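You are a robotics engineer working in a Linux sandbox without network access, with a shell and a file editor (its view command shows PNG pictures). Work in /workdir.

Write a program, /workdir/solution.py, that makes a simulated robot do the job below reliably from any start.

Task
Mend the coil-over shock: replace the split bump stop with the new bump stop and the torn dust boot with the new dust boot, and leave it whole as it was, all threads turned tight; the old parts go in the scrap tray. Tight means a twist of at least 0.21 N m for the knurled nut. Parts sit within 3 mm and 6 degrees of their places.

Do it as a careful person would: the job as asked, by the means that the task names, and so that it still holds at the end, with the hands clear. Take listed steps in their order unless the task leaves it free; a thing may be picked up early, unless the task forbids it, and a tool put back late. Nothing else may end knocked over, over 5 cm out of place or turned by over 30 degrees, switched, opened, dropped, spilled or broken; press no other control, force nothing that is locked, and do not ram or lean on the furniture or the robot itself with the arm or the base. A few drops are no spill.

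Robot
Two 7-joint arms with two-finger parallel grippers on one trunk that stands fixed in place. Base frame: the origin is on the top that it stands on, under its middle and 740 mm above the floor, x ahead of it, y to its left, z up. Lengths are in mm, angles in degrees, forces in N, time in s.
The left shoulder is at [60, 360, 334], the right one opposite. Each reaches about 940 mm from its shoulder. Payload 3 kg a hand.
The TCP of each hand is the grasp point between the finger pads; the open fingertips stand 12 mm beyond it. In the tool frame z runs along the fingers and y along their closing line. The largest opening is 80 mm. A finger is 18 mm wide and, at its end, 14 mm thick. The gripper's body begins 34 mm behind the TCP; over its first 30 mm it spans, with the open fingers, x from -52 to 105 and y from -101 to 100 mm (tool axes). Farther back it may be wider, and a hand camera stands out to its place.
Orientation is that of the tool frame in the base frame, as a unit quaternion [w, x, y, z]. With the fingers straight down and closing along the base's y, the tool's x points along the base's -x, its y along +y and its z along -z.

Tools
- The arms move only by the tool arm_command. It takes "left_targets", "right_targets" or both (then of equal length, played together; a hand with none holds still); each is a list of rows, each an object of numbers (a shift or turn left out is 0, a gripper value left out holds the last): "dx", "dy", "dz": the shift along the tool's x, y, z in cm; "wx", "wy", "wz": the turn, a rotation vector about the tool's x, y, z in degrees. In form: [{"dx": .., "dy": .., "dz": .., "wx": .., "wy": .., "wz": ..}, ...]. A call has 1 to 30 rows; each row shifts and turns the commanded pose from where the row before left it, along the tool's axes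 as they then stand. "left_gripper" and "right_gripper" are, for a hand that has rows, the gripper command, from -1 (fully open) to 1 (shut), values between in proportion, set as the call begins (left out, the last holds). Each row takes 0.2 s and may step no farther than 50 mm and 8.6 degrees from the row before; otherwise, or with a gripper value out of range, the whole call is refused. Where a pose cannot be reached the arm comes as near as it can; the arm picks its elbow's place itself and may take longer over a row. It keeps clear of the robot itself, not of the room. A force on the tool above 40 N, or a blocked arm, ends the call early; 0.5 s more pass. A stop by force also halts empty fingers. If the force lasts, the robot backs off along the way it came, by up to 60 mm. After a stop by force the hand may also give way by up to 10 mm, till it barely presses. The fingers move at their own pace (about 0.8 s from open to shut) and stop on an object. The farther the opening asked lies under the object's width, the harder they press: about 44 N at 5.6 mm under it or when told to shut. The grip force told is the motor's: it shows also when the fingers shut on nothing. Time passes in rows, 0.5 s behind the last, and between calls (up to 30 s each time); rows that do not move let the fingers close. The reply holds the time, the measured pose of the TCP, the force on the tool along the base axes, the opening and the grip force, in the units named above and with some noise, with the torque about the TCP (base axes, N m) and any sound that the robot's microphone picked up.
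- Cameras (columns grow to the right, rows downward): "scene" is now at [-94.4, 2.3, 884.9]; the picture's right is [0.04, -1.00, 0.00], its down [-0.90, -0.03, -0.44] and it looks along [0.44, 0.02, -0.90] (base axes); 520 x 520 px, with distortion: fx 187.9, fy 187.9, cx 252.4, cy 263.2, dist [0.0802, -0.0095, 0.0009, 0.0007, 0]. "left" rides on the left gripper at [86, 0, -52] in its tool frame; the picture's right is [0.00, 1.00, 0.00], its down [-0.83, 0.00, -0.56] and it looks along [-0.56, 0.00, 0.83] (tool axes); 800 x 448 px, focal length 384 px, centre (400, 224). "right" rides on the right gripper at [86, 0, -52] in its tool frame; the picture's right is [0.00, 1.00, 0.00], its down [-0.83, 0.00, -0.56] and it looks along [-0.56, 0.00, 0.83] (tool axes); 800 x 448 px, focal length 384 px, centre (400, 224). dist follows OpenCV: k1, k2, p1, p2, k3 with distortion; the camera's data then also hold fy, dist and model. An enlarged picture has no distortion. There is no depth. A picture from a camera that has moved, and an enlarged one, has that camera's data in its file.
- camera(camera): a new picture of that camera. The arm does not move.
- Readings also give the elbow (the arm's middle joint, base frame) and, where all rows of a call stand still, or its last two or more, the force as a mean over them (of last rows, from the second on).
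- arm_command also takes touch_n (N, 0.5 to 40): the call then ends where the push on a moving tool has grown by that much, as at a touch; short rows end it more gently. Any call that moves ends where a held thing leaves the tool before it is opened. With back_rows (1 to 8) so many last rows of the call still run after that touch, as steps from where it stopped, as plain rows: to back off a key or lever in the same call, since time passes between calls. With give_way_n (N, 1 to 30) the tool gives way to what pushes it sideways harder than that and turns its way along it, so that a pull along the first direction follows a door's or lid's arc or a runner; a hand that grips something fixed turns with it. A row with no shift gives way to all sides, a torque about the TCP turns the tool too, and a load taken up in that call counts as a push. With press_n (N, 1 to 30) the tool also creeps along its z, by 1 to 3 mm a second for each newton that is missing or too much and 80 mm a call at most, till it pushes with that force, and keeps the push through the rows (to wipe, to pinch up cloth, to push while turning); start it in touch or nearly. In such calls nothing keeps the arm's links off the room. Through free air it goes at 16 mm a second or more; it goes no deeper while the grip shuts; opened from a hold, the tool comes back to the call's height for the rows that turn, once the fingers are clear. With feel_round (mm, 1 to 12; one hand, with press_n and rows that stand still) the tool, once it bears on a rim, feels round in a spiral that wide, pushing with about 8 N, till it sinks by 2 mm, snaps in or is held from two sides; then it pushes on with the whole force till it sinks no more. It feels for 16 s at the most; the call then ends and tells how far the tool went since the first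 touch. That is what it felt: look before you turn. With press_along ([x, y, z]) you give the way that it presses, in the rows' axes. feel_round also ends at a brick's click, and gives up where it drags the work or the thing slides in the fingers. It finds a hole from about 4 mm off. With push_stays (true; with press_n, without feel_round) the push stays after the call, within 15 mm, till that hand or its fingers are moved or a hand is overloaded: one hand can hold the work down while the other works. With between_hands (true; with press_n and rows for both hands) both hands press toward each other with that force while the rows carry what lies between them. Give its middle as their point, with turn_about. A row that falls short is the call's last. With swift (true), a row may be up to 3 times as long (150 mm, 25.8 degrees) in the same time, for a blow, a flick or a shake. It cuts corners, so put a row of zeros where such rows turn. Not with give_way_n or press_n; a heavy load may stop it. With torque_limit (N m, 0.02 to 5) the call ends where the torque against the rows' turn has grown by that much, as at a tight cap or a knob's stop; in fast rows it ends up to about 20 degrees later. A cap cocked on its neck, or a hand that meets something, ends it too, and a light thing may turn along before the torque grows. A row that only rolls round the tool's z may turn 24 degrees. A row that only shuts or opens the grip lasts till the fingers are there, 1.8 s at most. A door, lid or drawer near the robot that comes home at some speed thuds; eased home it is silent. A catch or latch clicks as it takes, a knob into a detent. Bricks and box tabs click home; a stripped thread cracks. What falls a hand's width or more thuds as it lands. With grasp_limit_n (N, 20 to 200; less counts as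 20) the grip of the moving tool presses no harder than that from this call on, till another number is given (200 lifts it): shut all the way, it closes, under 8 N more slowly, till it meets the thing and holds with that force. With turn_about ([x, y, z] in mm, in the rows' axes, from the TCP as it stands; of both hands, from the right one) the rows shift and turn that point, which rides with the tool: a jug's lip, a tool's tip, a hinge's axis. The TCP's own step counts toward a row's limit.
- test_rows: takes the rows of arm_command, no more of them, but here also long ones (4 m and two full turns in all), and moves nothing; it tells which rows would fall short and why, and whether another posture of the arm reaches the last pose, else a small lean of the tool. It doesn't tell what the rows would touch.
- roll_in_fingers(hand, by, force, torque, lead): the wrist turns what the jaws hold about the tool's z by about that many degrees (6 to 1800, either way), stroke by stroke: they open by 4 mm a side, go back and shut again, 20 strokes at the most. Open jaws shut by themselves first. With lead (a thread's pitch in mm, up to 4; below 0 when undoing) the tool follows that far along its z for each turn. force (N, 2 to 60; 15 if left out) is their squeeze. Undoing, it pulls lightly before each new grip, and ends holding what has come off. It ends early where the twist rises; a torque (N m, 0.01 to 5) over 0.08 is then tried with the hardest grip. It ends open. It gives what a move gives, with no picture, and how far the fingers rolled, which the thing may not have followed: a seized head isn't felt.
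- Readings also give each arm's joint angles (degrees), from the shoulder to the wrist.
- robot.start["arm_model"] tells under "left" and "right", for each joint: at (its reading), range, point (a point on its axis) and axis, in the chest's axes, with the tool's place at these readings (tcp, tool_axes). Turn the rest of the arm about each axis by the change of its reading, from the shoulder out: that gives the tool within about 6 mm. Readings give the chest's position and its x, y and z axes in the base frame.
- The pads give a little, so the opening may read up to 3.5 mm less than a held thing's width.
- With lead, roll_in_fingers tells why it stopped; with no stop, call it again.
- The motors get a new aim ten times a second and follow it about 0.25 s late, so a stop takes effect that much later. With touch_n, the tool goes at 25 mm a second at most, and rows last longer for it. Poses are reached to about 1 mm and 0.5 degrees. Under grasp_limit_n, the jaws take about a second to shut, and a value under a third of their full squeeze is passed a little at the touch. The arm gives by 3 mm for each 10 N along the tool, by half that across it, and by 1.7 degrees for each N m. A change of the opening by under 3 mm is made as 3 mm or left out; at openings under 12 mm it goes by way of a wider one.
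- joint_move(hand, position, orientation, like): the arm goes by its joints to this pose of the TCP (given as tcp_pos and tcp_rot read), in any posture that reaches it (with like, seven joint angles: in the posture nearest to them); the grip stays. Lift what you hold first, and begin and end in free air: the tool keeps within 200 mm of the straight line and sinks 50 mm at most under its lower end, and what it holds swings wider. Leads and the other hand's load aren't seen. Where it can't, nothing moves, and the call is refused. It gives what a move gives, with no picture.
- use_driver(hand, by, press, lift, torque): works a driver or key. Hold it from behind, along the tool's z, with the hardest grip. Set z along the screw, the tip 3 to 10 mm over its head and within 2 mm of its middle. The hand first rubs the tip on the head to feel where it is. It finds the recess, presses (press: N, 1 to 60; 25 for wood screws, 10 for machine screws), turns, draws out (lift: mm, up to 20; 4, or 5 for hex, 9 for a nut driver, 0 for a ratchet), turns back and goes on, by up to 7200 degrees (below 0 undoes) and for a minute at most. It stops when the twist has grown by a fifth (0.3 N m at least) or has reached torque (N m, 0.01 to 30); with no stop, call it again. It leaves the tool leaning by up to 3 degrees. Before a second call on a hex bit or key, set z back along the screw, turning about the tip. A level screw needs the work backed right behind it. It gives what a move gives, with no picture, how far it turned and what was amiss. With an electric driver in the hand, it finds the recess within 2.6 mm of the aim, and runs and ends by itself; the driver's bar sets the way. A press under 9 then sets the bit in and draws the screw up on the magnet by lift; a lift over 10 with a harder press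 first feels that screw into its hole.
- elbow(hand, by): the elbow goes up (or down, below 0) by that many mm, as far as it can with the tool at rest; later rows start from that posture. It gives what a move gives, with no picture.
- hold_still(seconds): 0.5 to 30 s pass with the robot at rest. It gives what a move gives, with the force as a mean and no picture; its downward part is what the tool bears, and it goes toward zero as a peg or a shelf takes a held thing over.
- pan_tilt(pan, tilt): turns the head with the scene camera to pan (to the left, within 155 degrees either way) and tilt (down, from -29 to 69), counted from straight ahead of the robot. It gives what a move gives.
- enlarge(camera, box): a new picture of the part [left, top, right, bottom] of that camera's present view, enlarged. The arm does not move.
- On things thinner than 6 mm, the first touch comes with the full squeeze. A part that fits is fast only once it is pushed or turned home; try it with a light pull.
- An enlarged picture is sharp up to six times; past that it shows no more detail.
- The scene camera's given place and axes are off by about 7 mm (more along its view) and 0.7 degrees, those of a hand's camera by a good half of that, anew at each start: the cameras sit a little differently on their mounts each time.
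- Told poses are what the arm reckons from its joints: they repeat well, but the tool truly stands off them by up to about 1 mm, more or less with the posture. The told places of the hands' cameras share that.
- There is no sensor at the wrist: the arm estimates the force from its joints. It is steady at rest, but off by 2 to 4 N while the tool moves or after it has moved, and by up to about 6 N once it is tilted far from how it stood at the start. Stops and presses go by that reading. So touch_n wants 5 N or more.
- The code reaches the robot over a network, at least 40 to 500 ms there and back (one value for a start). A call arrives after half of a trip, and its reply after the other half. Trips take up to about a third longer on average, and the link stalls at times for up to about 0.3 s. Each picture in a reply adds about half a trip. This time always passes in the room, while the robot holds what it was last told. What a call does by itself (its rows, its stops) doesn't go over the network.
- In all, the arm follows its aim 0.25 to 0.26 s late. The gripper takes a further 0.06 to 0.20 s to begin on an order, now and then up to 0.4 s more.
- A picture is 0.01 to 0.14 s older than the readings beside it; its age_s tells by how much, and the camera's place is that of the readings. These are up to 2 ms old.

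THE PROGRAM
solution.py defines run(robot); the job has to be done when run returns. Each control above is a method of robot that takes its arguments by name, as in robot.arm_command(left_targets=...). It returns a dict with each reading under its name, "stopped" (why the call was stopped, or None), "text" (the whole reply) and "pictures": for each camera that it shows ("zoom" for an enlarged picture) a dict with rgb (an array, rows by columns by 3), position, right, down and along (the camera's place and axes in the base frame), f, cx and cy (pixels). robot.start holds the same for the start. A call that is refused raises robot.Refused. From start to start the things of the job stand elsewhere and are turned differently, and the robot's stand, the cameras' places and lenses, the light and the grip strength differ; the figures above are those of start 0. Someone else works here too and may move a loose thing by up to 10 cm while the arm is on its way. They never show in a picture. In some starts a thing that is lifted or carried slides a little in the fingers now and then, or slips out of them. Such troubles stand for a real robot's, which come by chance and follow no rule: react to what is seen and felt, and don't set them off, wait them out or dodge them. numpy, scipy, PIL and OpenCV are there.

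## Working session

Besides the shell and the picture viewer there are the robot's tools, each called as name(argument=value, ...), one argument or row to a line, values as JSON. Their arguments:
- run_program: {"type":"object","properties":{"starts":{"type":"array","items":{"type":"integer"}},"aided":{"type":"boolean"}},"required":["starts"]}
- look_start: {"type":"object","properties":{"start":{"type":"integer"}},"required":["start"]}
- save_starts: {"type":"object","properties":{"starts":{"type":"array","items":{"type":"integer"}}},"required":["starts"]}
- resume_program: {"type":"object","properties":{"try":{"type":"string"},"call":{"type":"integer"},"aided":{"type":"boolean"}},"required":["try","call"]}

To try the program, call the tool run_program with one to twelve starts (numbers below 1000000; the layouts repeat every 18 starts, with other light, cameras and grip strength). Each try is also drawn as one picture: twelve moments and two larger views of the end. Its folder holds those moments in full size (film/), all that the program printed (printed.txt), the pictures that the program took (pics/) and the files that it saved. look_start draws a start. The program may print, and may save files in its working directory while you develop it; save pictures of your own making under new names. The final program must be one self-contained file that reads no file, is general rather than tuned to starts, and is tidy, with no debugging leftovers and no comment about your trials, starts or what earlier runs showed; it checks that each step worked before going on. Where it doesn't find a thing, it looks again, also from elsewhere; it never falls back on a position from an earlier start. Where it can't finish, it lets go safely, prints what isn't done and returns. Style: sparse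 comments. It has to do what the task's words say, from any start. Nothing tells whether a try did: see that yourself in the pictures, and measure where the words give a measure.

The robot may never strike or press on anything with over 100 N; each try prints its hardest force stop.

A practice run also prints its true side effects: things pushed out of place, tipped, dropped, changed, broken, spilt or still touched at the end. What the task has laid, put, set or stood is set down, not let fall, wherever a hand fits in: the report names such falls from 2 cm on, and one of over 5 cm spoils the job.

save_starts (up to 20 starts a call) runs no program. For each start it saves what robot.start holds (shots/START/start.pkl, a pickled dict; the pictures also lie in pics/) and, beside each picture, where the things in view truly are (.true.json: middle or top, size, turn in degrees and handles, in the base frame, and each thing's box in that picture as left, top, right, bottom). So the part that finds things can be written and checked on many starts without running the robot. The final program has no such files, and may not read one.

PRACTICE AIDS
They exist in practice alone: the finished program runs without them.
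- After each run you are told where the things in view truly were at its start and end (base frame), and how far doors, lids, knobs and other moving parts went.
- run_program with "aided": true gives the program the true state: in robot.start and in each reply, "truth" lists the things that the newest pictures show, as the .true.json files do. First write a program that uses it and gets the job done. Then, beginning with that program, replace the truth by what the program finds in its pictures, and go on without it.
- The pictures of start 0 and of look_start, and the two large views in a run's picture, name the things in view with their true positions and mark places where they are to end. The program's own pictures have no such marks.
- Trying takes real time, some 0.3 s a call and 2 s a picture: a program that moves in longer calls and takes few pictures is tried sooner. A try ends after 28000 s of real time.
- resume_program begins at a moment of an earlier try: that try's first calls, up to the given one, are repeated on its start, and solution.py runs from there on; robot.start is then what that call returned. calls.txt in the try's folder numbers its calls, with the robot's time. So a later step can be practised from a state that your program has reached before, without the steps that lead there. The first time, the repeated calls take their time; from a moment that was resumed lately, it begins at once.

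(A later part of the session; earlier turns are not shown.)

```bash
cd /workdir; cat src/f_bench.py src/g_hands.py
```

```text
class Bench:
    """What is known of the things on the bench, and the looks that tell it."""

    def __init__(self, robot):
        self.robot = robot
        self.head, self.head_shift = View(robot.start["pictures"]["scene"]), np.zeros(3)
        self.shock = self.tray = self.leaflet = self.overview = None
        self.places, self.false_leads = {}, []

    def rod(self, height):
        return self.shock.foot + UP * height

    def height(self, part):
        """How high on the shock a part sits; 0 if it is elsewhere."""
        offset = self.places[part].foot - self.shock.foot if part in self.places else 0 * UP
        return offset[2] if length(offset[:2]) < 8 and offset[2] > 40 else 0

    def seated(self, part):
        return abs(self.height(part) - part.seat) < 3.5

    def in_tray(self, points):
        return (np.abs(self.tray.inward(points)[..., :2]) < (82, 72)).all(-1)

    def floor(self, point):
        on_plate = (np.abs(self.shock.inward(point)[:2]) < (45, 60)).all()
        return 8 if on_plate else 4 if self.in_tray(point) else 0

    def bare(self, spots):
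        """Which of these spots the overview showed as plain bench."""
        plain = (self.overview.tinted(PALE) & ~self.overview.busy).astype(np.float32)
        return self.overview.sample(plain, self.overview.project(spots[:, None] + lattice(12, 48, 48, 0))).mean(1) > 0.9

    def blocks(self, but=None, shock=True):
        if self.shock is None:
            return []
        blocks = [part.block(pose) for part, pose in self.places.items() if part is not but and (shock or not self.height(part))]
        if shock:
            blocks += [Block(self.shock.foot, top, radius=radius) for radius, top in COLUMN]
            blocks.append(Block(self.shock.foot, 14, (45, 60), yaw=self.shock.yaw))
        for x, y, half in (84.5, 0, (3, 77)), (-84.5, 0, (3, 77)), (0, 74.5, (87, 3)), (0, -74.5, (87, 3)):
            blocks.append(Block(self.tray.outward(at((x, y), 0)), 35, half, yaw=self.tray.yaw))
        return blocks + [Block(self.leaflet.foot, 268, (97, 210), 8, self.leaflet.yaw, 0.55)]

    def solids(self, but):
        """Clouds of points that cover the known things."""
        column = [np.vstack([ring(radius, 8, 12), ring(radius, top, 12)]) + self.shock.foot for radius, top in COLUMN]
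        others = [part.skin(pose) for part, pose in self.places.items() if part is not but]
        return column + others + [self.leaflet.outward(LEAFLET.points)]

    def head_view(self, points):
        """An enlarged picture from the head that takes in these points."""
        pixels = self.head.project(points)
        middle, half = (pixels.min(0) + pixels.max(0)) / 2, np.ptp(pixels, axis=0).max() / 2
        box = np.clip(np.r_[middle - half, middle + half], 0, len(self.head.rgb))
        view = View(self.robot.enlarge(camera="scene", box=box.astype(int).tolist())["pictures"]["zoom"])
        view.camera = view.camera.moved(self.head_shift)
        return view

    def hand_view(self, arm):
        view = View(self.robot.camera(camera=arm.side)["pictures"][arm.side], arm.lens)
        return view.without(arm.tcp + finger_points(arm.width) @ arm.tool.T)

    def survey(self):
        """Finds the tray, the leaflet and, the first time, the shock."""
        for tilt in None, 66, 56:
            if tilt:
                self.robot.pan_tilt(pan=0, tilt=tilt)
                self.head = View(self.robot.camera(camera="scene")["pictures"]["scene"])
            view = self.head_view(np.array([[x, y, z] for x, z in ((70, 0), (700, 270)) for y in (-600, 560)]))
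            blue, red, printed = view.tinted(BLUE), view.tinted(RED), view.tinted(PALE) & view.busy
            shock = (1, self.shock) if self.shock else view.spot(WHOLE, view.likely(blue, 8, 90, 4), range(-90, 90, 6), (36, 36))
            tray = view.spot(TRAY, view.likely(red, 20, 150, 2), range(0, 180, 4), (24, 24))
            leaflet = view.spot(LEAFLET, view.likely(printed, 230, 300, 2), range(-30, 31, 2), (150, 130))
            if min(shock[0], tray[0], leaflet[0]) > 0.42:
                break
        for name, (score, _), least in ("shock", shock, 0.42), ("scrap tray", tray, 0.36), ("leaflet", leaflet, 0.2):
            if score < least:
                raise Halt("could not find the " + name)
        self.shock, self.tray, self.leaflet, self.overview = shock[1], tray[1], leaflet[1], view

    def calibrate(self, arm, views):
        """Solves views of the whole shock for the hand camera's offset and the shock's place as this arm reckons it."""
        def shock(values):
            return self.shock.moved(values[6:9], turn(UP * values[9]), self.shock.foot)

        def matched(view, pose, reach):
            points, normals = view.outline(WHOLE, pose)
            return view, pose.inward(points), normals, *view.match(points, normals, reach)

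        def misses(values):
            for view in views:
                view.correct(values[:6])
            return np.concatenate([((view.project(shock(values).outward(points)) - targets) * normals).sum(1)
                                   for view, points, normals, targets, _ in found])

        def solved(values, spreads):
            sure = np.concatenate([match[4] for match in found])
            for spread in spreads:
                values = solve(misses, values, np.r_[4, 4, 8, 0.6, 0.6, 0.6, 20, 20, 1, 3], sure, spread)
            return np.mean(sure * np.exp(-(misses(values) / 1.2) ** 2)), values

        values, found = np.zeros(10), []
        for view in views:
            _, pose = view.search(WHOLE, [shock(values)], lattice(0.9, 9, 9, 9) if found else lattice(1.5, 30, 30, 9))
            found.append(matched(view, view.fit(WHOLE, pose, (4, 4, 4, 0.6, 0.6, 2))[1], 2))
            _, values = solved(values, (20, 4, 1))
        for reach in 3, 2:
            found = [matched(view, shock(values), reach) for view in views]
            score, values = solved(values, (0.7,))
        if score > 0.5:
            arm.lens, arm.shock = values[:6], shock(values)
            shift = at(arm.shock.foot - self.shock.foot, 0)
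            self.shock, self.tray, self.leaflet = arm.shock, self.tray.moved(shift), self.leaflet.moved(shift)
            self.places = {part: pose.moved(shift) for part, pose in self.places.items()}
            self.head_shift, self.overview.camera = self.head_shift + shift, self.overview.camera.moved(shift)

    def see_tray(self, view):
        score, pose = view.without(self.solids(None)).spot(TRAY, [self.tray.foot], self.tray.yaw + np.arange(-6, 7, 3), (20, 20))
        if score > 0.4:
            self.tray = pose
        return score > 0.4

    def see_on_rod(self, view, part):
        """Looks for a part anywhere between its seat and the rod's tip."""
        best, hiding = (0, None), [(ROD, self.shock)]
        heights = np.outer(np.arange(-2, ROD_TIP + 1 - part.seat, 0.6), UP)
        shifts = (lattice(0.6, 1.2, 1.2, 0)[:, None] + heights).reshape(-1, 3)
        for yaw in part.shape.yaws:
            _, pose = view.search(part.shape, [Pose.upright(self.rod(part.seat), yaw)], shifts, hiding)
            pose = Pose(at(self.shock.foot, pose.foot[2]), pose.frame)
            best = max(best, view.fit(part.shape, pose, (0.5, 0.5, 3, 0.5, 0.5, part.shape.spin), hiding), key=first)
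        return self.keep(part, best[0] and best[0] * view.filled(part, best[1]), best[1], 0.29)

    def sight(self, view, part):
        """The best fit of a loose part in a view: where it was last seen, else where its tint shows."""
        view = view.without(self.solids(part))
        known = [part.middle(self.places[part])] if part in self.places else []
        leads = [place for place in view.likely(view.tinted(part.tint) & view.busy, part.height / 2, part.size, 10)
                 if all(length(place - last) < 140 for last in known) and self.could_hold(place)]
        best = 0, None
        for place in known + leads[:3]:
            best = max(best, view.recognise(part, place, self.floor(place)), key=first)
            if best[0] > 0.5:
                break
        return best

    def could_hold(self, place):
        offset = place - self.shock.foot
        return (offset[0] < 380 and abs(offset[1]) < 600 and place[0] > 20
                and all(block.distance(place) > 0 for block in ROBOT_BLOCKS)
                and sum(length(place - lead) < 30 for lead in self.false_leads) < 2)

    def keep(self, part, score, pose, least=0.4):
        if score > least:
            self.places[part] = pose
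        return score > least

    def see_loose(self, view, part):
        return self.keep(part, *self.sight(view, part))

    def refresh(self, view, but=None):
        """Follows the loose parts in a view, since someone may have moved them."""
        for part, pose in list(self.places.items()):
            if part is not but and not self.height(part) and view.without(self.solids(part)).shows(part.skin(pose)) > 0.6:
                self.keep(part, *self.sight(view, part), 0.5)

    def scan(self, parts):
        """Searches the bench for loose parts with the head camera, a piece at a time."""
        tiles = [rectangle(240, 250, 0) + (x, self.shock.foot[1] + y, 0) for x in (210, 510) for y in (-370, 0, 370)]
        views = [self.head_view(tile) for tile in tiles]
        for part in parts:
            self.keep(part, *max((self.sight(view, part) for view in views), key=first))


class Option(NamedTuple):
    score: float
    room: float
    arm: Arm
    stance: np.ndarray
    opening: float

    def raised(self, z):
        return np.r_[self.stance[:2], z, self.stance[3:]]


class Hands:
    """Moves one arm at a time among the things on the bench, and minds what it holds."""

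    def __init__(self, robot, bench):
        self.bench = bench
        self.arms = [Arm(robot, "left"), Arm(robot, "right")]
        self.held = self.hold = None
        self.turned = {}

    def points(self, opening):
        """The fingers and what they hold, in the tool frame."""
        return np.vstack([*finger_points(opening)] + ([self.held.skin(self.hold)] if self.held else []))

    def best(self, arm, wanted, opening, blocks, cost=0, enough=30, loaded=True):
        """The best of these stances: one with room round it that can be reached from above."""
        above = np.maximum(wanted, (-np.inf, -np.inf, 280, -np.inf, -np.inf))
        points = self.points(opening) if loaded else np.vstack(finger_points(opening))
        room = np.minimum(clearance(arm, wanted, points, blocks), clearance(arm, above, points, []))
        swing = np.abs(wanted[:, 3] - arm.heading)
        scores = np.minimum(room, enough) - 100 * (room < 2) - cost - swing / 60 - 2 * (swing > 4) - 5 * (arm is not self.arm)
        i = np.argmax(scores)
        return Option(scores[i], room[i], arm, wanted[i], opening)

    def go(self, goal):
        """A move through free air."""
        for _ in range(4):
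            stopped = self.arm.move(goal)
            if stopped and self.held:
                self.check_hold()
            if stopped and "left the tool" not in stopped:
                raise Retry("the hand met something")
            if not stopped and length(self.arm.tcp - goal[:3]) < 3:
                return
        raise Retry("the hand fell short")

    def travel(self, goal):
        """Rises, crosses at the lowest height that is clear and comes down to a stance."""
        arm, points, blocks = self.arm, self.points(self.arm.width), self.bench.blocks()
        start = arm.stance
        lowest = 125 + max(depth(points, lean) for lean in (start[4], goal[4]))
        away = bearing((start + goal)[:2] / 2 - arm.shoulder)
        turning = arm.shoulder + 430 * circle(np.radians(away))[0][:2]
        detour = [np.r_[turning, 0, away + end[3] - bearing(end[:2] - arm.shoulder), 0] for end in (start, goal)]
        best = 0, None
        for via, height in [(via, height) for via in ([], detour) for height in np.arange(lowest, 450, 30)]:
            stops = [np.r_[stop[:2], max(stop[2], height), stop[3:]] for stop in (start, *via, goal)]
            path = np.vstack([arm.path(a, b, 25) for a, b in zip(stops, stops[1:])])
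            best = max(best, (clearance(arm, path, points, blocks).min(), stops), key=first)
            if best[0] > 20 or (best[0] > 10 and height > 419):
                break
        if best[1] is None:
            raise Retry("there is no clear way")
        for stop in best[1] + [goal]:
            if length(stop - arm.stance) > 1:
                self.go(stop)

    def lower(self, goal, slack):
        """Goes down by feel; tells whether the hand got within slack of the goal."""
        for _ in range(6):
            before = self.arm.tcp[2]
            self.arm.move(goal, touch_n=7)
            if self.arm.tcp[2] - goal[2] < slack or before - self.arm.tcp[2] < 1.5:
                break
        return self.arm.tcp[2] - goal[2] < slack

    def lift(self, z):
        for _ in range(4):
            if not self.arm.move(at(self.arm.aim, z), touch_n=12):
                return
            self.check_hold()
        raise Retry("it does not lift")

    def park(self):
        arm = self.arm
        spot = arm.shoulder + (290, arm.sign * 170)
        self.travel(np.r_[spot, 440, bearing(spot - arm.shoulder) - arm.sign * 45, 0])
        tcp, _, pivots, _ = arm.forward(arm.joints[None])
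        for other in self.arms:
            if other is not arm:
                other.in_the_way = np.vstack([link_points(pivots)[0], (tcp + pivots[:, 6]) / 2, (pivots[:, 0] + pivots[:, 3]) / 2])

    def use(self, arm):
        if arm is not self.arm:
            self.park()
            self.arm = arm
            self.bench.shock = arm.shock or self.bench.shock

    def look(self):
        view = self.bench.hand_view(self.arm)
        return view.without([self.held.skin(self.hold.moved(self.arm.tcp, self.arm.tool))]) if self.held else view

    def grasp(self, part):
        arm = self.arm
        if part.force:
            arm.grip(0, grasp_limit_n=part.force)
        else:
            arm.grip(part.width - 2.5, grasp_limit_n=20)
        if not -9 < arm.width - part.width < 3:
            raise Retry("the fingers did not close on it")
        self.take(part)

    def take(self, part):
        hold = self.bench.places.pop(part).moved(-self.arm.tool.T @ self.arm.tcp, self.arm.tool.T)
        self.held, self.hold = part, hold.moved((0, -part.middle(hold)[1], 0))
        self.turned[part] = self.turned.get(part, 0) - self.arm.heading
        self.check_hold(4)

    def check_hold(self, reach=8):
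        """Looks how the held part sits in the fingers; raises Retry if it has gone."""
        arm, part = self.arm, self.held
        view = self.bench.hand_view(arm)
        squash = np.diag([1, min(1, (arm.width + 1) / part.width) if part.soft else 1, 1])
        for wider in 1, 2:
            guess = Pose(self.hold.foot, squash @ self.hold.frame).moved(arm.tcp, arm.tool)
            pivots = [guess.moved(0, turn(arm.tool[:, 1] * angle), arm.tcp) for angle in range(8 - 8 * wider ** 2, 8 * wider ** 2, 8)]
            _, pose = view.search(part.shape, pivots, lattice(0.6, reach * wider, 1.2, reach * wider) @ arm.tool.T)
            score, pose = view.fit(part.shape, pose, (3, 3, 3, 1.5, 1.5, min(part.shape.spin, 1)))
            if score * view.filled(part, pose) > 0.3 and arm.width > part.width - 9:
                hold = pose.moved(-arm.tool.T @ arm.tcp, arm.tool.T)
                self.hold = Pose(hold.foot, np.linalg.inv(squash) @ hold.frame)
                return
        if arm.width < part.width - 9 or view.filled(part, guess) < 0.5 * (not part.force):
            self.held = None
            raise Retry("it slipped out of the fingers")

    def upright_lean(self):
        """The lean at which the held part is upright."""
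        return 11 + wrap(np.degrees(np.arctan2(self.hold.axis[0], -self.hold.axis[2])) - 11)

    def holds_well(self):
        """Whether the held part can go onto the shock in this grip."""
        part, height = self.held, self.hold.inward(np.zeros(3))[2]
        centred = part is not NUT or abs(part.middle(self.hold)[0]) < 1.6
        return abs(self.upright_lean() - part.lean) < 5 and -5 < height - part.grip < 9 and centred

    def landing_height(self, lean):
        """How high over a floor the TCP is when the held part, or else the hand, comes down on it."""
        return max(depth(self.held.skin(self.hold), lean), depth(finger_points(80), lean) + 2, depth(PALM, lean) + 6)

    def release(self, opening):
        self.bench.places[self.held] = self.hold.moved(self.arm.tcp, self.arm.tool)
        self.turned[self.held] += self.arm.heading
        self.held = None
        self.arm.grip(opening)

    def back_off(self):
        if not self.held:
            self.arm.grip(min(80, max(self.arm.width, 40) + 12))
        self.arm.move(at(self.arm.aim, max(self.arm.aim[2], ROD_TIP + 25 + depth(self.points(80), self.arm.lean))), touch_n=15)
```

```bash
cd /workdir; cat src/h_job.py
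```

```text
class Job:
    def __init__(self, robot):
        self.bench = Bench(robot)
        self.hands = Hands(robot, self.bench)
        self.tight = False
        self.steps = (
            [(f"take off the {part.name}", part, self.set_aside, self.stands_aside) for part in (NUT, CAP, SPRING)]
            + [(f"put the {part.name} in the scrap tray", part, self.scrap, self.scrapped) for part in (OLD_BOOT, OLD_STOP)]
            + [(f"fit the {part.name}", part, self.put_on, self.bench.seated) for part in (NEW_STOP, NEW_BOOT, SPRING, CAP)]
            + [(f"screw the {NUT.name} tight", NUT, self.screw_on, lambda _: self.tight)]
            + [(f"check that the {part.name} is in the scrap tray", part, self.scrap, self.scrapped) for part in (OLD_BOOT, OLD_STOP)]
        )

    @property
    def arm(self):
        return self.hands.arm

    def carry_out(self):
        self.prepare()
        while self.steps:
            self.bring(*self.steps[0])
            if self.steps.pop(0)[2] == self.screw_on:
                self.hands.park()
                self.bench.survey()
                self.bench.scan([OLD_BOOT, OLD_STOP])
        self.hands.park()

    def prepare(self):
        hands, bench = self.hands, self.bench
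        for arm in hands.arms:
            hands.use(arm)
        hands.park()
        bench.survey()
        bench.places = {part: Pose.upright(bench.rod(part.seat)) for part in (OLD_STOP, OLD_BOOT, SPRING, CAP, NUT)}
        for arm in reversed(hands.arms):
            self.calibrate(arm)
        hands.park()
        bench.scan([NEW_BOOT, NEW_STOP])
        for part in NEW_BOOT, NEW_STOP:
            self.sweep(part)

    def calibrate(self, arm):
        hands, bench = self.hands, self.bench
        hands.use(arm)
        arm.grip(80)
        for offset in 0, 35:
            views, headings = [], arm.headings(bench.shock.foot)
            for swing, lean, tcp in ((220, 40, (10, 110, 310)), (250, 0, (0, 0, 235)), (140, 0, (0, 0, 235)),
                                     (30, 0, (0, 0, 235)), (100, 40, (-45, -70, 270))):
                wanted = stances(bench.rod(0) + turn(np.outer(headings, UP)) @ tcp, headings, lean)
                cost = np.abs(np.abs(headings - headings[0]) - swing - offset) / 8
                hands.travel(hands.best(arm, wanted, 80, bench.blocks(), cost).stance)
                views.append(hands.look())
            bench.calibrate(arm, views)
            if arm.shock:
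                return
        raise Halt(f"the {arm.side} hand's camera does not make out the shock")

    def bring(self, title, part, deliver, done):
        """Fetches and delivers a part till it is seen to be where it belongs."""
        for _ in range(10):
            try:
                if not self.hands.held:
                    if part not in self.bench.places:
                        self.find(part)
                    if done(part):
                        return
                    self.take_off(part) if self.bench.height(part) else self.pick_up(part)
                deliver(part)
            except Retry as trouble:
                print(f"Trying again to {title}: {trouble}")
                self.hands.back_off()
                self.bench.places.pop(part, None)
        raise Halt(f"too many attempts to {title}")

    def let_go(self):
        for _ in range(3):
            try:
                self.hands.back_off()
                if self.hands.held:
                    self.set_aside(self.hands.held)
                return self.hands.park()
            except (Halt, Retry) as trouble:
                print("While letting go:", trouble)

    # Looking for parts

    def find(self, part):
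        self.bench.see_loose(self.hands.look(), part)
        if part not in self.bench.places and not self.inspect(part):
            self.hands.park()
            self.bench.scan([part])
            self.sweep(part)

    def inspect(self, part):
        """Looks for a part on the shock, from a second side if need be."""
        hands, bench, arm = self.hands, self.bench, self.arm
        headings = arm.headings(bench.shock.foot)
        for cost in 0, 30 * (np.abs(headings - arm.heading) < 70):
            hands.travel(hands.best(arm, stances(bench.rod(228), headings, 0), arm.width, bench.blocks(), cost, 15).stance)
            if bench.see_on_rod(hands.look(), part):
                return True
        bench.places.pop(part, None)
        return False

    def sweep(self, part):
        """Searches the bench with the hand cameras, unless the part has been found."""
        hands, bench = self.hands, self.bench
        for x, y in (110, 0), (0, -330), (0, 330), (-90, 0), (160, -330), (160, 330), (-110, -480), (-110, 480):
            if part in bench.places:
                return
            tcp = bench.rod(330) + (x, y, 0)
            option = max((hands.best(arm, stances(tcp, arm.headings(tcp), 25), 80, bench.blocks()) for arm in hands.arms), key=first)
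            if option.room > 15:
                hands.use(option.arm)
                self.arm.grip(80)
                hands.travel(option.stance)
                bench.see_loose(hands.look(), part)
        if part not in bench.places:
            raise Halt(f"could not find the {part.name}")

    # Fetching

    def take_off(self, part):
        hands, bench, arm = self.hands, self.bench, self.arm
        arm.grip(part.opening)
        if not self.inspect(part):
            raise Retry("it is not on the shock")
        if part is NUT:
            self.unscrew()
        else:
            foot = bench.rod(part.seat if bench.seated(part) else bench.height(part))
            bench.places[part] = Pose(foot, bench.places[part].frame)
            wanted = stances(foot + UP * part.grip, arm.headings(foot, 5), part.lean)
            option = hands.best(arm, wanted, part.opening, bench.blocks(shock=False))
            hands.travel(option.raised(ROD_TIP + 35))
            self.close_on(part, option)
        if part is SPRING:
            self.shake_off_boot()
        hands.lift(ROD_TIP + 15 + part.grip)
        hands.check_hold()

    def shake_off_boot(self):
        """The boot clings to the spring: wiggles the spring on its way up till the boot is seen to stay behind."""
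        hands, bench, start = self.hands, self.bench, self.arm.aim
        boot = OLD_BOOT if bench.height(OLD_BOOT) else NEW_BOOT
        for attempt in range(3):
            if attempt:
                hands.lower(start, 3)
            hands.lift(start[2] + 7)
            for x, y in (2, 0), (-2, 0), (0, 2), (0, -2), (0, 0):
                self.arm.move(start + (x, y, 7))
            hands.lift(start[2] + 95)
            hands.check_hold()
            if bench.see_on_rod(hands.look(), boot) and bench.seated(boot):
                return

    def close_on(self, part, option):
        self.hands.go(option.raised(part.skin(self.bench.places[part])[:, 2].max() + 20))
        if not self.hands.lower(option.stance, 2.5):
            raise Retry("the fingers met something")
        self.hands.grasp(part)

    def pick_up(self, part):
        hands, bench = self.hands, self.bench
        hover = np.inf
        for _ in range(8):
            option = self.choose_grip(part, bench.places[part])
            if option.room < 2:
                raise Halt(f"cannot get at the {part.name}")
            change = np.abs(option.stance - self.arm.stance)
            above = option.arm is self.arm and length(change[:2]) < 6 and change[3:].max() < 12 and hover < np.inf
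            hands.use(option.arm)
            if abs(self.arm.width - option.opening) > 3:
                self.arm.grip(option.opening)
            if above and hover < 200:
                self.close_on(part, option)
                hands.lift(self.arm.aim[2] + 25)
                return hands.check_hold()
            hover = part.skin(bench.places[part])[:, 2].max() + 40 if above else 215
            (hands.go if above else hands.travel)(option.raised(hover))
            view = hands.look()
            if not bench.see_loose(view, part):
                bench.false_leads.append(part.middle(bench.places[part]))
                raise Retry("it is not where it was")
            bench.refresh(view, part)
        raise Retry("it does not stay in one place")

    def choose_grip(self, part, pose):
        """The grip in which a loose part goes onto the shock if there is room for it, else one to stand it elsewhere."""
        hands, blocks, options = self.hands, self.bench.blocks(part), []
        standing = pose.tilt < 12
        tcp = pose.point(part.grip if standing else part.waist)
        for arm in hands.arms if standing else ():
            headings = arm.headings(tcp, 5)
            back = wrap(headings - hands.turned.get(part, 0) - arm.headings(self.bench.shock.foot).mean())
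            cost = 8 * (np.abs(back) > 110) * (part in (CAP, SPRING))
            options.append(hands.best(arm, stances(tcp, headings, part.lean), part.opening, blocks, cost))
        if options and max(options, key=first).room > 9:
            return max(options, key=first)
        tcp[2] = max(tcp[2], self.bench.floor(tcp) + 16)
        for arm in hands.arms:
            headings = arm.headings(tcp)
            if 12 <= pose.tilt < 168:
                along = bearing(pose.axis) + 180 * np.arange(-3, 4)
                headings = along[(along > headings.min()) & (along < headings.max())]
            wanted = stances(tcp, headings[:, None], np.arange(-30, 51, 10)).reshape(-1, 5)
            tools = attitude(wanted[:, 3], wanted[:, 4])
            axis = pose.axis @ tools
            still_tilted = np.maximum(np.abs(wrap(np.degrees(np.arctan2(axis[:, 0], -axis[:, 2])) - 11)) - 39, 0)
            hits_palm = ((part.skin(pose) - tcp) @ tools[:, :, 2].T).min(0) < -33
            for opening in part.opening, min(80, part.width + 12):
                cost = 8 + still_tilted / 2 + 100 * hits_palm + (part.opening - opening) / 2
                options.append(hands.best(arm, wanted, opening, blocks, cost, 20))
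        return max(options, key=first)

    # Setting down

    def stands_aside(self, part):
        pose = self.bench.places[part]
        return not self.bench.height(part) and pose.tilt < 12

    def scrapped(self, part):
        return self.bench.in_tray(part.middle(self.bench.places[part]))

    def set_aside(self, part):
        self.set_down(part, lambda: self.choose_spot(part))

    def scrap(self, part):
        self.set_down(part, lambda: self.choose_tray_spot(part), tray=True)

    def landing(self, part, spot, leans, blocks, enough, cost=0):
        """The best stance for setting the held part down on a spot, as upright as can be."""
        hands, upright = self.hands, self.hands.upright_lean()
        headings, wanted, costs = self.arm.headings(spot), [], []
        for lean in leans:
            height, tilt = hands.landing_height(lean), abs(lean - upright)
            tcps = spot + UP * height - attitude(headings, lean) @ part.middle(hands.hold) * (1, 1, 0)
            wanted.append(stances(tcps, headings, lean))
            falls_back = part.height < part.radius and tilt > 72
            costs.append(cost + tilt / 4 + (height - depth(part.skin(hands.hold), lean)) / 2 + 30 * falls_back)
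        return hands.best(self.arm, np.vstack(wanted), part.opening, blocks, np.repeat(costs, len(headings)), enough)

    def choose_spot(self, part):
        """A landing near the shock that is clear of all things and of the way to the parts still needed."""
        bench, blocks = self.bench, self.bench.blocks()
        spots = lattice(15, 220, 400, 0) + at(bench.shock.foot, 0)
        reach = length(spots[:, :2] - self.arm.shoulder)
        spots = spots[(spots[:, 0] > 140) & (reach > 300) & (reach < 700) & ~bench.in_tray(spots)]
        free = np.min([block.distance(spots) for block in blocks + ROBOT_BLOCKS], 0) - part.radius
        for other, pose in bench.places.items():
            if other not in (OLD_BOOT, OLD_STOP) and not bench.height(other):
                stance = self.choose_grip(other, pose).stance
                points = stance[:3] + np.vstack([*finger_points(66), PALM]) @ attitude(*stance[3:]).T
                low = points[points[:, 2] < part.height + 20]
                free = np.minimum(free, length(spots[:, None, :2] - low[:, :2]).min(1, initial=999) - part.radius + 50)
        scores = np.minimum(free, 80) - length(spots - bench.shock.foot) / 12 - 100 * ~bench.bare(spots)
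        upright = self.hands.upright_lean()
        leans = [upright] if -28 < upright < 50 else np.clip(np.arange(-60, 91, 10), min(upright, 50), max(upright, -30))
        options = []
        for spot in spots[np.argsort(-scores)[:120:4]]:
            option = self.landing(part, spot, np.unique(leans), blocks, 30)
            again = stances(spot + UP * part.grip, self.arm.headings(spot), part.lean)
            room = min(option.room, self.hands.best(self.arm, again, part.opening, blocks, loaded=False).room)
            options.append((room, option))
            if room > 25:
                break
        return max(options, key=first)[1]

    def choose_tray_spot(self, part):
        """The boot goes into a corner, which leaves room for the bump stop."""
        bench, blocks = self.bench, self.bench.blocks()
        upright = np.clip(self.hands.upright_lean(), -30, 50)
        offsets = lattice(1, 1, 1, 0) * (70 - part.radius, 60 - part.radius, 0)
        return max((self.landing(part, bench.tray.outward(offset + 4 * UP), upright * np.array([1, 0.7, 0.3]), blocks, 12,
                                 -length(offset) / 10 * (part is OLD_BOOT)) for offset in offsets), key=first)

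    def set_down(self, part, choose, tray=False):
        hands, bench, arm = self.hands, self.bench, self.arm
        option = choose()
        for _ in range(4):
            if option.room < 2:
                raise Halt(f"there is no room to set the {part.name} down")
            hands.travel(option.raised(option.stance[2] + 110))
            hands.check_hold()
            view = hands.look()
            bench.refresh(view)
            if tray and not bench.see_tray(view):
                hands.park()
                bench.survey()
                bench.scan([other for other in (OLD_BOOT, OLD_STOP) if other in bench.places and not bench.height(other)])
            elif (hands.best(arm, option.stance[None], part.opening, bench.blocks()).room > 0.6 * min(option.room, 25)
                  and bench.in_tray(option.stance[:3]) == tray):
                break
            option = choose()
        else:
            raise Retry("the place for it keeps changing")
        floor, lean = bench.floor(option.stance[:3]), option.stance[4]
        hands.go(option.raised(floor + hands.landing_height(lean) + 22))
        hands.check_hold()
        height = hands.landing_height(lean)
        press = min(6, height - depth(finger_points(80), lean) - 2, height - depth(PALM, lean) - 6)
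        if not hands.lower(option.raised(floor + height - press), press + 5):
            raise Retry("something is in the way")
        hands.release(part.opening)
        hands.go(option.raised(floor + part.size + 50))
        if not bench.see_loose(hands.look(), part):
            raise Retry("it is not where it was set down")

    # Fitting

    def over_rod(self, height, heading):
        """The stance that holds the part in line with the rod, its foot at this height."""
        part, hold = self.hands.held, self.hands.hold
        return np.r_[self.bench.rod(height + part.height / 2) - attitude(heading, part.lean) @ part.middle(hold), heading, part.lean]

    def line_up(self, part, heading):
        """Brings the part just over the rod's tip; stands it aside for a new grip if it is not held well."""
        hands = self.hands
        for move, gap in (hands.travel, 25), (hands.go, 7), (hands.go, 5):
            if not hands.holds_well():
                self.set_aside(part)
                return False
            move(self.over_rod(ROD_TIP + gap, heading))
            if gap > 5:
                hands.check_hold()
        return True

    def put_on(self, part):
        hands, bench, arm = self.hands, self.bench, self.arm
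        headings, as_it_was = arm.headings(bench.shock.foot, 5), -hands.turned[part]
        headings += (as_it_was - headings[0] + 2.5) % 5 - 2.5
        cost = 15 * (np.abs(wrap(headings - as_it_was)) > 1) * (part in (CAP, SPRING))
        wanted = stances(bench.rod(part.seat + part.grip), headings, part.lean)
        heading = hands.best(arm, wanted, part.opening, bench.blocks(shock=False), cost).stance[3]
        if not self.line_up(part, heading):
            return
        goal = self.over_rod(part.seat, heading)[:3]
        for _ in range(6):
            if "left the tool" in arm.move(goal - 5 * UP, touch_n=7):
                hands.check_hold()
            elif arm.tcp[2] - goal[2] > 3.5 and part.force:
                arm.feel_in(10)
                goal = at(arm.tcp, goal[2])
            if arm.tcp[2] - goal[2] < 3.5:
                hands.release(part.opening)
                hands.lift(ROD_TIP + 35)
                return self.inspect(part)
        raise Retry("it does not go down to its seat")

    # The nut

    def swing(self):
        """The lowest and the highest heading that the hand can take on the nut."""
        headings = self.arm.headings(self.bench.shock.foot)
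        wanted = stances(self.bench.rod(NUT.seat + NUT.grip), headings, 0)
        usable = headings[clearance(self.arm, wanted, self.hands.points(50), self.bench.blocks(shock=False)) > 10]
        return usable.min(), usable.max()

    def round_nut(self, heading):
        """Opens, turns to a heading and sets the fingers round the nut again; returns the nut's height."""
        hands, bench, arm = self.hands, self.bench, self.arm
        arm.grip(42)
        hands.go(at(bench.shock.foot, arm.aim[2]))
        arm.roll(heading - arm.heading)
        if not bench.see_on_rod(hands.look(), NUT):
            raise Retry("it is not on the rod")
        hands.go(bench.rod(max(bench.height(NUT), NUT.seat - 0.7) + NUT.grip))
        return bench.height(NUT)

    def unscrew(self):
        hands, bench, arm = self.hands, self.bench, self.arm
        low, high = self.swing()
        hands.travel(np.r_[bench.rod(228), low, 0])
        if not hands.lower(bench.rod(bench.height(NUT) + NUT.grip), 2.5):
            raise Retry("the fingers met something")
        for _ in range(16):
            height = self.round_nut(low)
            arm.grip(0, grasp_limit_n=200 if height < NUT.seat + 1.5 else NUT.force)
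            arm.roll(high - low, PITCH)
            if height > NUT.seat + 5 and arm.tug():
                bench.places[NUT] = Pose.upright(arm.tcp - UP * NUT.grip)
                return hands.take(NUT)
        raise Halt("the nut does not come off")

    def screw_on(self, _):
        hands, arm = self.hands, self.arm
        low, high = self.swing()
        for attempt in range(4):
            if not self.line_up(NUT, high):
                return
            hands.lower(self.over_rod(ROD_TIP - 7, high), 9)
            if attempt:
                arm.feel_in(8)
            arm.roll(low - high, pace=20, press_n=4)
            if not arm.tug():
                hands.release(42)
                return self.tighten(low, high)
            hands.lift(ROD_TIP + 25 + NUT.grip)
            hands.check_hold()
        raise Halt("the nut's thread does not catch")

    def tighten(self, low, high):
        """Runs the nut down till it sinks no more, then turns on with the hardest grip till the fingers slip."""
        arm, height = self.arm, np.inf
        for _ in range(20):
            before, height = height, self.round_nut(high)
            if height > NUT.seat + 1.5 or height < before - 0.5:
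                arm.grip(0, grasp_limit_n=20)
                arm.roll(low - high, PITCH, pace=20, torque_limit=0.3)
                continue
            arm.grip(0, grasp_limit_n=200)
            twists = []
            for _ in range(24):
                arm.roll(-3)
                twists.append(arm.twist)
            if np.ptp(twists[:16]) > 0.35 or np.mean(twists[:16]) > 0.3:
                arm.grip(NUT.opening)
                self.hands.lift(ROD_TIP + 40)
                self.tight = self.inspect(NUT) and self.bench.seated(NUT)
                return
        raise Halt("the nut does not come tight")


def run(robot):
    job = Job(robot)
    try:
        job.carry_out()
        print("Done: the shock has its new bump stop and dust boot, and the old ones are in the scrap tray.")
    except (Halt, Retry, robot.Refused) as trouble:
        print(f"Stopped: {trouble}. Not done:", "; ".join(step[0] for step in job.steps))
        job.let_go()
```

```bash
cd /workdir; cat dev/harness.py; cat dev/fake.py; cat dev/vl.py; cat dev/lg.py; cat dev/mk_e.sh; ls runs | tail -30
```

```text
import json as _json, time as _time
_calls=[0]
def LOG(d):
    d['call']=_calls[0]
    open('log.jsonl','a').write(_json.dumps(d,default=lambda o:np.asarray(o).tolist())+'\n')
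class Spy:
    def __init__(s,robot):
        s._r=robot; s.start=robot.start; s.Refused=robot.Refused; s.T={}; s.t=0
    def __getattr__(s,name):
        f=getattr(s._r,name)
        def g(**k):
            t0=_time.time(); r=f(**k); _calls[0]+=1; s.t=r.get('t',s.t)
            d=dict(kind='call',name=name,t=r.get('t'),real=round(_time.time()-t0,2),args={a:(b if 'targets' not in a else len(b)) for a,b in k.items()},stopped=r.get('stopped'),truth=r.get('truth'))
            for h in('left','right'):
                for key in('_tcp_pos','_tcp_rot','_contact_force','_moment','_width','_gripper_force','_joint angles'): d[h+key]=r.get(h+key)
            extra=[l for l in r['text'].split('\n') if not l.startswith(('left','right','chest','head','t:'))]
            d['text']=extra
            LOG(d)
            if r.get('stopped'): print(f'   [{_calls[0]}] stop:',r['stopped'][:90])
            for l in extra:
                if 'sound' in l or 'heard' in l: print(f'   [{_calls[0]}]',l[:200])
            return r
        return g
"""Kinematic stand-in for dry runs of the logic."""
import pickle,json,glob,sys,os,copy,numpy as np,runpy
from scipy.spatial.transform import Rotation as Rot
class Fake:
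    class Refused(Exception): pass
    def __init__(s,n,G):
        s.start=pickle.load(open(f'/workdir/shots/{n}/start.pkl','rb')); s.T={}
        for f in glob.glob(f'/workdir/shots/{n}/pics/*.true.json'):
            for t in json.load(open(f))['things']: s.T[t['name']]=t
        ax=s.T['knurled nut']['centre']
        s.T['split bump stop']=dict(name='split bump stop',centre=[ax[0],ax[1],125],size=[32,32,26],tilt=0,yaw=0)
        s.T.setdefault('new bump stop',dict(name='new bump stop',centre=[200,-470,13],size=[32,32,26],tilt=0,yaw=0))
        s.start['truth']=list(s.T.values()); s.r={k:v for k,v in s.start.items() if k not in('pictures',)}
        s.p={h:np.array(s.start[h+'_tcp_pos']) for h in('left','right')}
        s.R={h:Rot.from_quat(np.roll(s.start[h+'_tcp_rot'],-1)).as_matrix() for h in s.p}
        s.held={}; s.t=0; s.arms={h:G['Arm'](s,h) for h in s.p}; s.G=G; s.head={h:0. for h in s.p}
        s.T.setdefault('torn dust boot',dict(name='torn dust boot',centre=[ax[0],ax[1],106],size=[58,58,87],tilt=0,yaw=0))
    def reply(s):
        r=dict(s.r); r['t']=round(s.t,1); r['truth']=copy.deepcopy(list(s.T.values())); r['text']=''; r['stopped']=None
        for h in s.p:
            r[h+'_tcp_pos']=s.p[h].round(1).tolist(); r[h+'_tcp_rot']=np.roll(Rot.from_matrix(s.R[h]).as_quat(),1).tolist()
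            r[h+'_moment']=[0,0,0.45]
        r['pictures']=s.start['pictures']
        return r
    def arm_command(s,**k):
        for h in s.p:
            rows=k.get(h+'_targets')
            if not rows: continue
            assert len(rows)<=30
            g=k.get(h+'_gripper')
            if g is not None:
                w=40*(1-g); s.r[h+'_width']=w
                if h in s.held and w>s.held[h][2]+3:
                    t=s.T[s.held[h][0]]; del s.held[h]
                    if t['centre'][2]-t['size'][2]/2<0: t['centre'][2]=t['size'][2]/2
                if h not in s.held:
                    for n,t in s.T.items():
                        if 'centre' in t and n not in('leaflet','scrap tray'):
                            top=np.array(t['centre'])+[0,0,t['size'][2]/2]; wd=43 if 'boot' in n else t['size'][0]
                            d=s.p[h]-top
                            if np.hypot(*d[:2])<5 and (-4<d[2]<9 if 'boot' not in n and 'stop' not in n else -17<d[2]<-4) and w<wd:
                                s.held[h]=(n,np.array(t['centre'])-s.p[h],wd); s.r[h+'_width']=wd; break
            for row in rows:
                d=np.array([row.get(a,0) for a in('dx','dy','dz')])*10; w=np.array([row.get(a,0) for a in('wx','wy','wz')])
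                assert np.linalg.norm(d)<=50.01,(d,row)
                assert np.linalg.norm(w)<=8.6 or (not w[:2].any() and abs(w[2])<=24),w
                s.p[h]=s.p[h]+s.R[h]@d; s.R[h]=s.R[h]@Rot.from_rotvec(np.radians(w)).as_matrix(); s.t+=max(0.2,np.linalg.norm(d)/25 if 'touch_n' in k else 0)
                hd=np.degrees(np.arctan2(-s.R[h][0,1],s.R[h][1,1])); s.head[h]+=(hd-s.head[h]+180)%360-180
            lean=np.degrees(np.arctan2(s.R[h][2,0],-s.R[h][2,2]))
            q,sp=s.arms[h].inverse(s.p[h][None],np.array([s.head[h]]),lean)
            if sp[0]<0: print('   UNREACHABLE',h,s.p[h],s.head[h],lean)
            s.r[h+'_joint angles']=q[0].tolist(); s.t+=0.6
            if h in s.held: s.T[s.held[h][0]]['centre']=(s.p[h]+s.held[h][1]).round(1).tolist()
        return s.reply()
    def camera(s,**k): s.t+=0.3; return s.reply()
    def enlarge(s,**k): s.t+=0.3; return s.reply()
    def hold_still(s,seconds): s.t+=seconds; return s.reply()
if __name__=='__main__':
    os.chdir('/tmp'); G=runpy.run_path(sys.argv[1])
    for n in sys.argv[2:]:
        print('#########',n); G['run'](Fake(int(n),G))
import sys; sys.path.insert(0,'/workdir/dev')
import glob as _g, time, pickle, re, types
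for _f in sorted(_g.glob('/workdir/src/[a-f]*.py')): exec(compile(open(_f).read(),_f,'exec'))
from ds import entries,load
np.set_printoptions(suppress=True,precision=2,linewidth=200)
def draw(view,items,scale=2,box=None,gamma=0.6,text='',size=None):
    im=(255*(view.rgb/255)**gamma).astype(np.uint8)[:,:,::-1]
    P=[view.project(view.outline(*it)[0]) for it in items]
    if box is None:
        A=np.vstack(P) if P and len(np.vstack(P)) else np.array([[0,0],im.shape[1::-1]])
        c=(A.min(0)+A.max(0))/2; h=np.ptp(A,axis=0).max()/2*1.15+8; box=np.r_[c-h,c+h]
    if size: scale=size/(box[2]-box[0])
    W,H=int(round((box[2]-box[0])*scale)),int(round((box[3]-box[1])*scale))
    out=cv2.warpAffine(im,np.array([[scale,0,-box[0]*scale],[0,scale,-box[1]*scale]],float),(W,H),flags=cv2.INTER_CUBIC)
    for p in P:
        for q in (p-box[:2])*scale: cv2.circle(out,tuple(int(v) for v in np.round(q*8)),6,(0,255,0),-1,cv2.LINE_AA,3)
    cv2.putText(out,text,(2,12),0,0.42,(255,0,255),1)
    return out
def sheet(ims,cols,f='/tmp/m.png'):
    H=max(i.shape[0] for i in ims);W=max(i.shape[1] for i in ims)
    M=np.zeros((-(-len(ims)//cols)*H,cols*W,3),np.uint8)
    for k,i in enumerate(ims):
        r,c=divmod(k,cols); M[r*H:r*H+i.shape[0],c*W:c*W+i.shape[1]]=i
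    cv2.imwrite(f,M)
RUNS=['023_start1','023_start2','023_start3','023_start4']+['025_start%d'%i for i in (5,6,7,8,9,10,11,12,13,14,16,17)]
CAL=pickle.load(open('/workdir/dev/cal.pkl','rb'))
PARTS={p.name:p for p in(NUT,CAP,SPRING,OLD_BOOT,OLD_STOP,NEW_BOOT,NEW_STOP)}
def mk(e,lens=np.zeros(6)):
    v=View(load(e['file']),np.array(lens))
    return v if e['side']=='scene' else v.without(np.array(e['tcp'])+finger_points(e['width'])@np.array(e['tool']).T)
def truth_pose(T,name): return Pose.upright(np.array(T[name]['centre'])-UP*PARTS[name].height/2)
def true_bench(T,base):
    b=Bench.__new__(Bench); b.shock=Pose.upright(base); b.false_leads=[]
    b.tray=Pose.upright(at(T['w scrap']['top'],0),T['w scrap']['yaw']); b.leaflet=Pose.upright(at(T['leaflet']['centre'],0),T['leaflet']['yaw']+90)
    b.places={p:truth_pose(T,n) for n,p in PARTS.items() if n in T}
    return b
def history(r):
    A=entries(r); T={}
    for a in A[::-1]: T.update(a['T'])
    for e in A:
        T={**T,**e['T']}; yield e,T
import json,sys,numpy as np
run=sys.argv[1]; a,b=int(sys.argv[2]),int(sys.argv[3]); names=sys.argv[4:]
for l in open(f'/workdir/runs/{run}/log.jsonl'):
    d=json.loads(l)
    if not a<=d['call']<=b: continue
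    if d['kind']=='pic': print('      pic',d['tag']); continue
    if d['name'] in('camera','enlarge') : continue
    h='right' if 'right_targets' in d['args'] else 'left'
    print(d['call'],d['t'],d['name'][:4],{k.replace('left_','').replace('right_',''):(round(v,2) if isinstance(v,float) else v) for k,v in d['args'].items()},d[h+'_tcp_pos'],d[h+'_contact_force'],d[h+'_width'],(d['stopped'] or '')[:70],[(t['centre'],t['tilt']) for t in d['truth'] or [] if any(n in t['name'] for n in names)])
cd /workdir
python3 - <<'P' > /tmp/model.py
import pickle
st=pickle.load(open('/workdir/shots/0/start.pkl','rb'))
print('MODEL=',repr(st['arm_model']))
P
cat src/a_head.py src/b_arm.py src/c_plan.py src/d_parts.py dev/harness.py /tmp/model.py dev/e1.py > solution.py
011_start0
012_start0
013_start0
014_start0
015_start0
016_start0
017_start0
018_start0
019_start0
020_start0
021_start0
022_start1
023_start1
023_start2
023_start3
023_start4
024_start1
025_start10
025_start11
025_start12
025_start13
025_start14
025_start16
025_start17
025_start5
025_start6
025_start7
025_start8
025_start9
026_start8
```

View /workdir/start0/pics/000_scene.png

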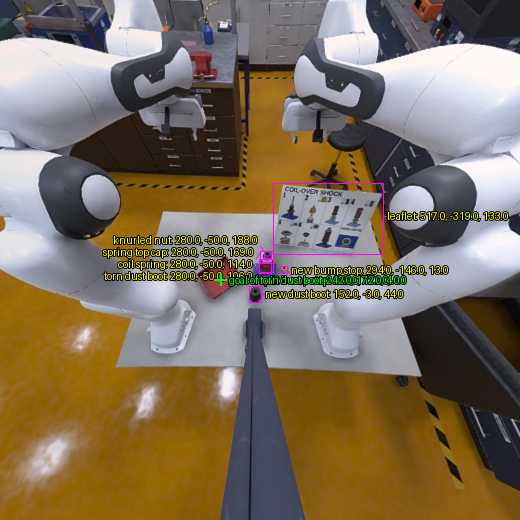

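```bash
cd /workdir; cat dev/ds.py; ls runs/026_start8 | head; ls runs/026_start8/pics | head -8; ls runs/026_start8/pics | wc -l; head -c 600 runs/026_start8/calls.txt; python3 -m pyflakes --version; python3 -c "import pylint" ; du -sh runs; df -h /workdir | tail -1
```

```text
import json,glob,sys,os,numpy as np,cv2
def load(f):
    d={k:(np.array(v) if isinstance(v,list) else v) for k,v in json.load(open(f[:-4]+'.json')).items()}
    d['rgb']=cv2.imread(f)[:,:,::-1].copy(); d['file']=f; return d
def entries(run):
    run=run if run.startswith('/') else '/workdir/runs/'+run
    E=[d for d in map(json.loads,open(run+'/log.jsonl')) if d['kind']=='pic']
    F=sorted(f for f in glob.glob(run+'/pics/*.png') if not os.path.basename(f).startswith('000'))
    F=sorted(F,key=lambda f:int(os.path.basename(f).split('_')[0]))[-len(E):] if len(F)>len(E) else F
    for e,f in zip(E,F): e['file']=f; e['T']={t['name']:t for t in e.get('truth') or []}
    return E
if __name__=='__main__':
    # ds.py cols scale tagpattern runs...
    import re
    cols,sc,pat=int(sys.argv[1]),float(sys.argv[2]),sys.argv[3]
    S=[e for r in sys.argv[4:] for e in entries(r) if re.search(pat,e['tag'])]
    ims=[cv2.resize(cv2.imread(e['file']),None,fx=sc,fy=sc,interpolation=cv2.INTER_AREA if sc<1 else cv2.INTER_CUBIC) for e in S]
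    H=max(i.shape[0] for i in ims);W=max(i.shape[1] for i in ims)
    M=np.zeros((-(-len(ims)//cols)*H,cols*W,3),np.uint8)
    for k,(i,e) in enumerate(zip(ims,S)):
        r,c=divmod(k,cols); M[r*H:r*H+i.shape[0],c*W:c*W+i.shape[1]]=i
        cv2.putText(M,e['file'].split('/')[-3][-7:]+' '+str(e['call'])+' '+e['tag'],(c*W+3,r*H+12),0,0.4,(0,255,0),1)
    cv2.imwrite('/tmp/m.png',M); print(len(S))
calls.txt
film
film.png
log.jsonl
pics
printed.txt
solution.py
000_left.json
000_left.png
000_right.json
000_right.png
000_scene.json
000_scene.png
006_zoom.json
006_zoom.png
212
1 0.9 s arm_command
2 3.9 s arm_command
3 4.9 s arm_command
4 8.1 s arm_command
5 8.4 s enlarge
6 12.0 s arm_command
7 14.6 s arm_command
8 16.6 s arm_command
9 16.9 s camera
10 17.4 s enlarge
11 17.8 s camera
12 18.3 s enlarge
13 20.6 s arm_command
14 23.2 s arm_command
15 26.6 s arm_command
16 27.0 s camera
17 29.6 s arm_command
18 29.9 s camera
19 33.9 s arm_command
20 34.2 s camera
21 38.2 s arm_command
22 38.5 s camera
23 41.9 s arm_command
24 42.2 s camera
25 43.8 s arm_command
26 47.6 s arm_command
27 48.7 s arm_command
28 50.7 s arm_command
29 51.0 s camera
30 52.2 s arm_command
31 54.845M	runs
/dev/vda        252G  2.5G   79G   3% /
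python3.13: No module named pyflakes
Traceback (most recent call last):
  File "<string>", line 1, in <module>
    import pylint
ModuleNotFoundError: No module named 'pylint'
```

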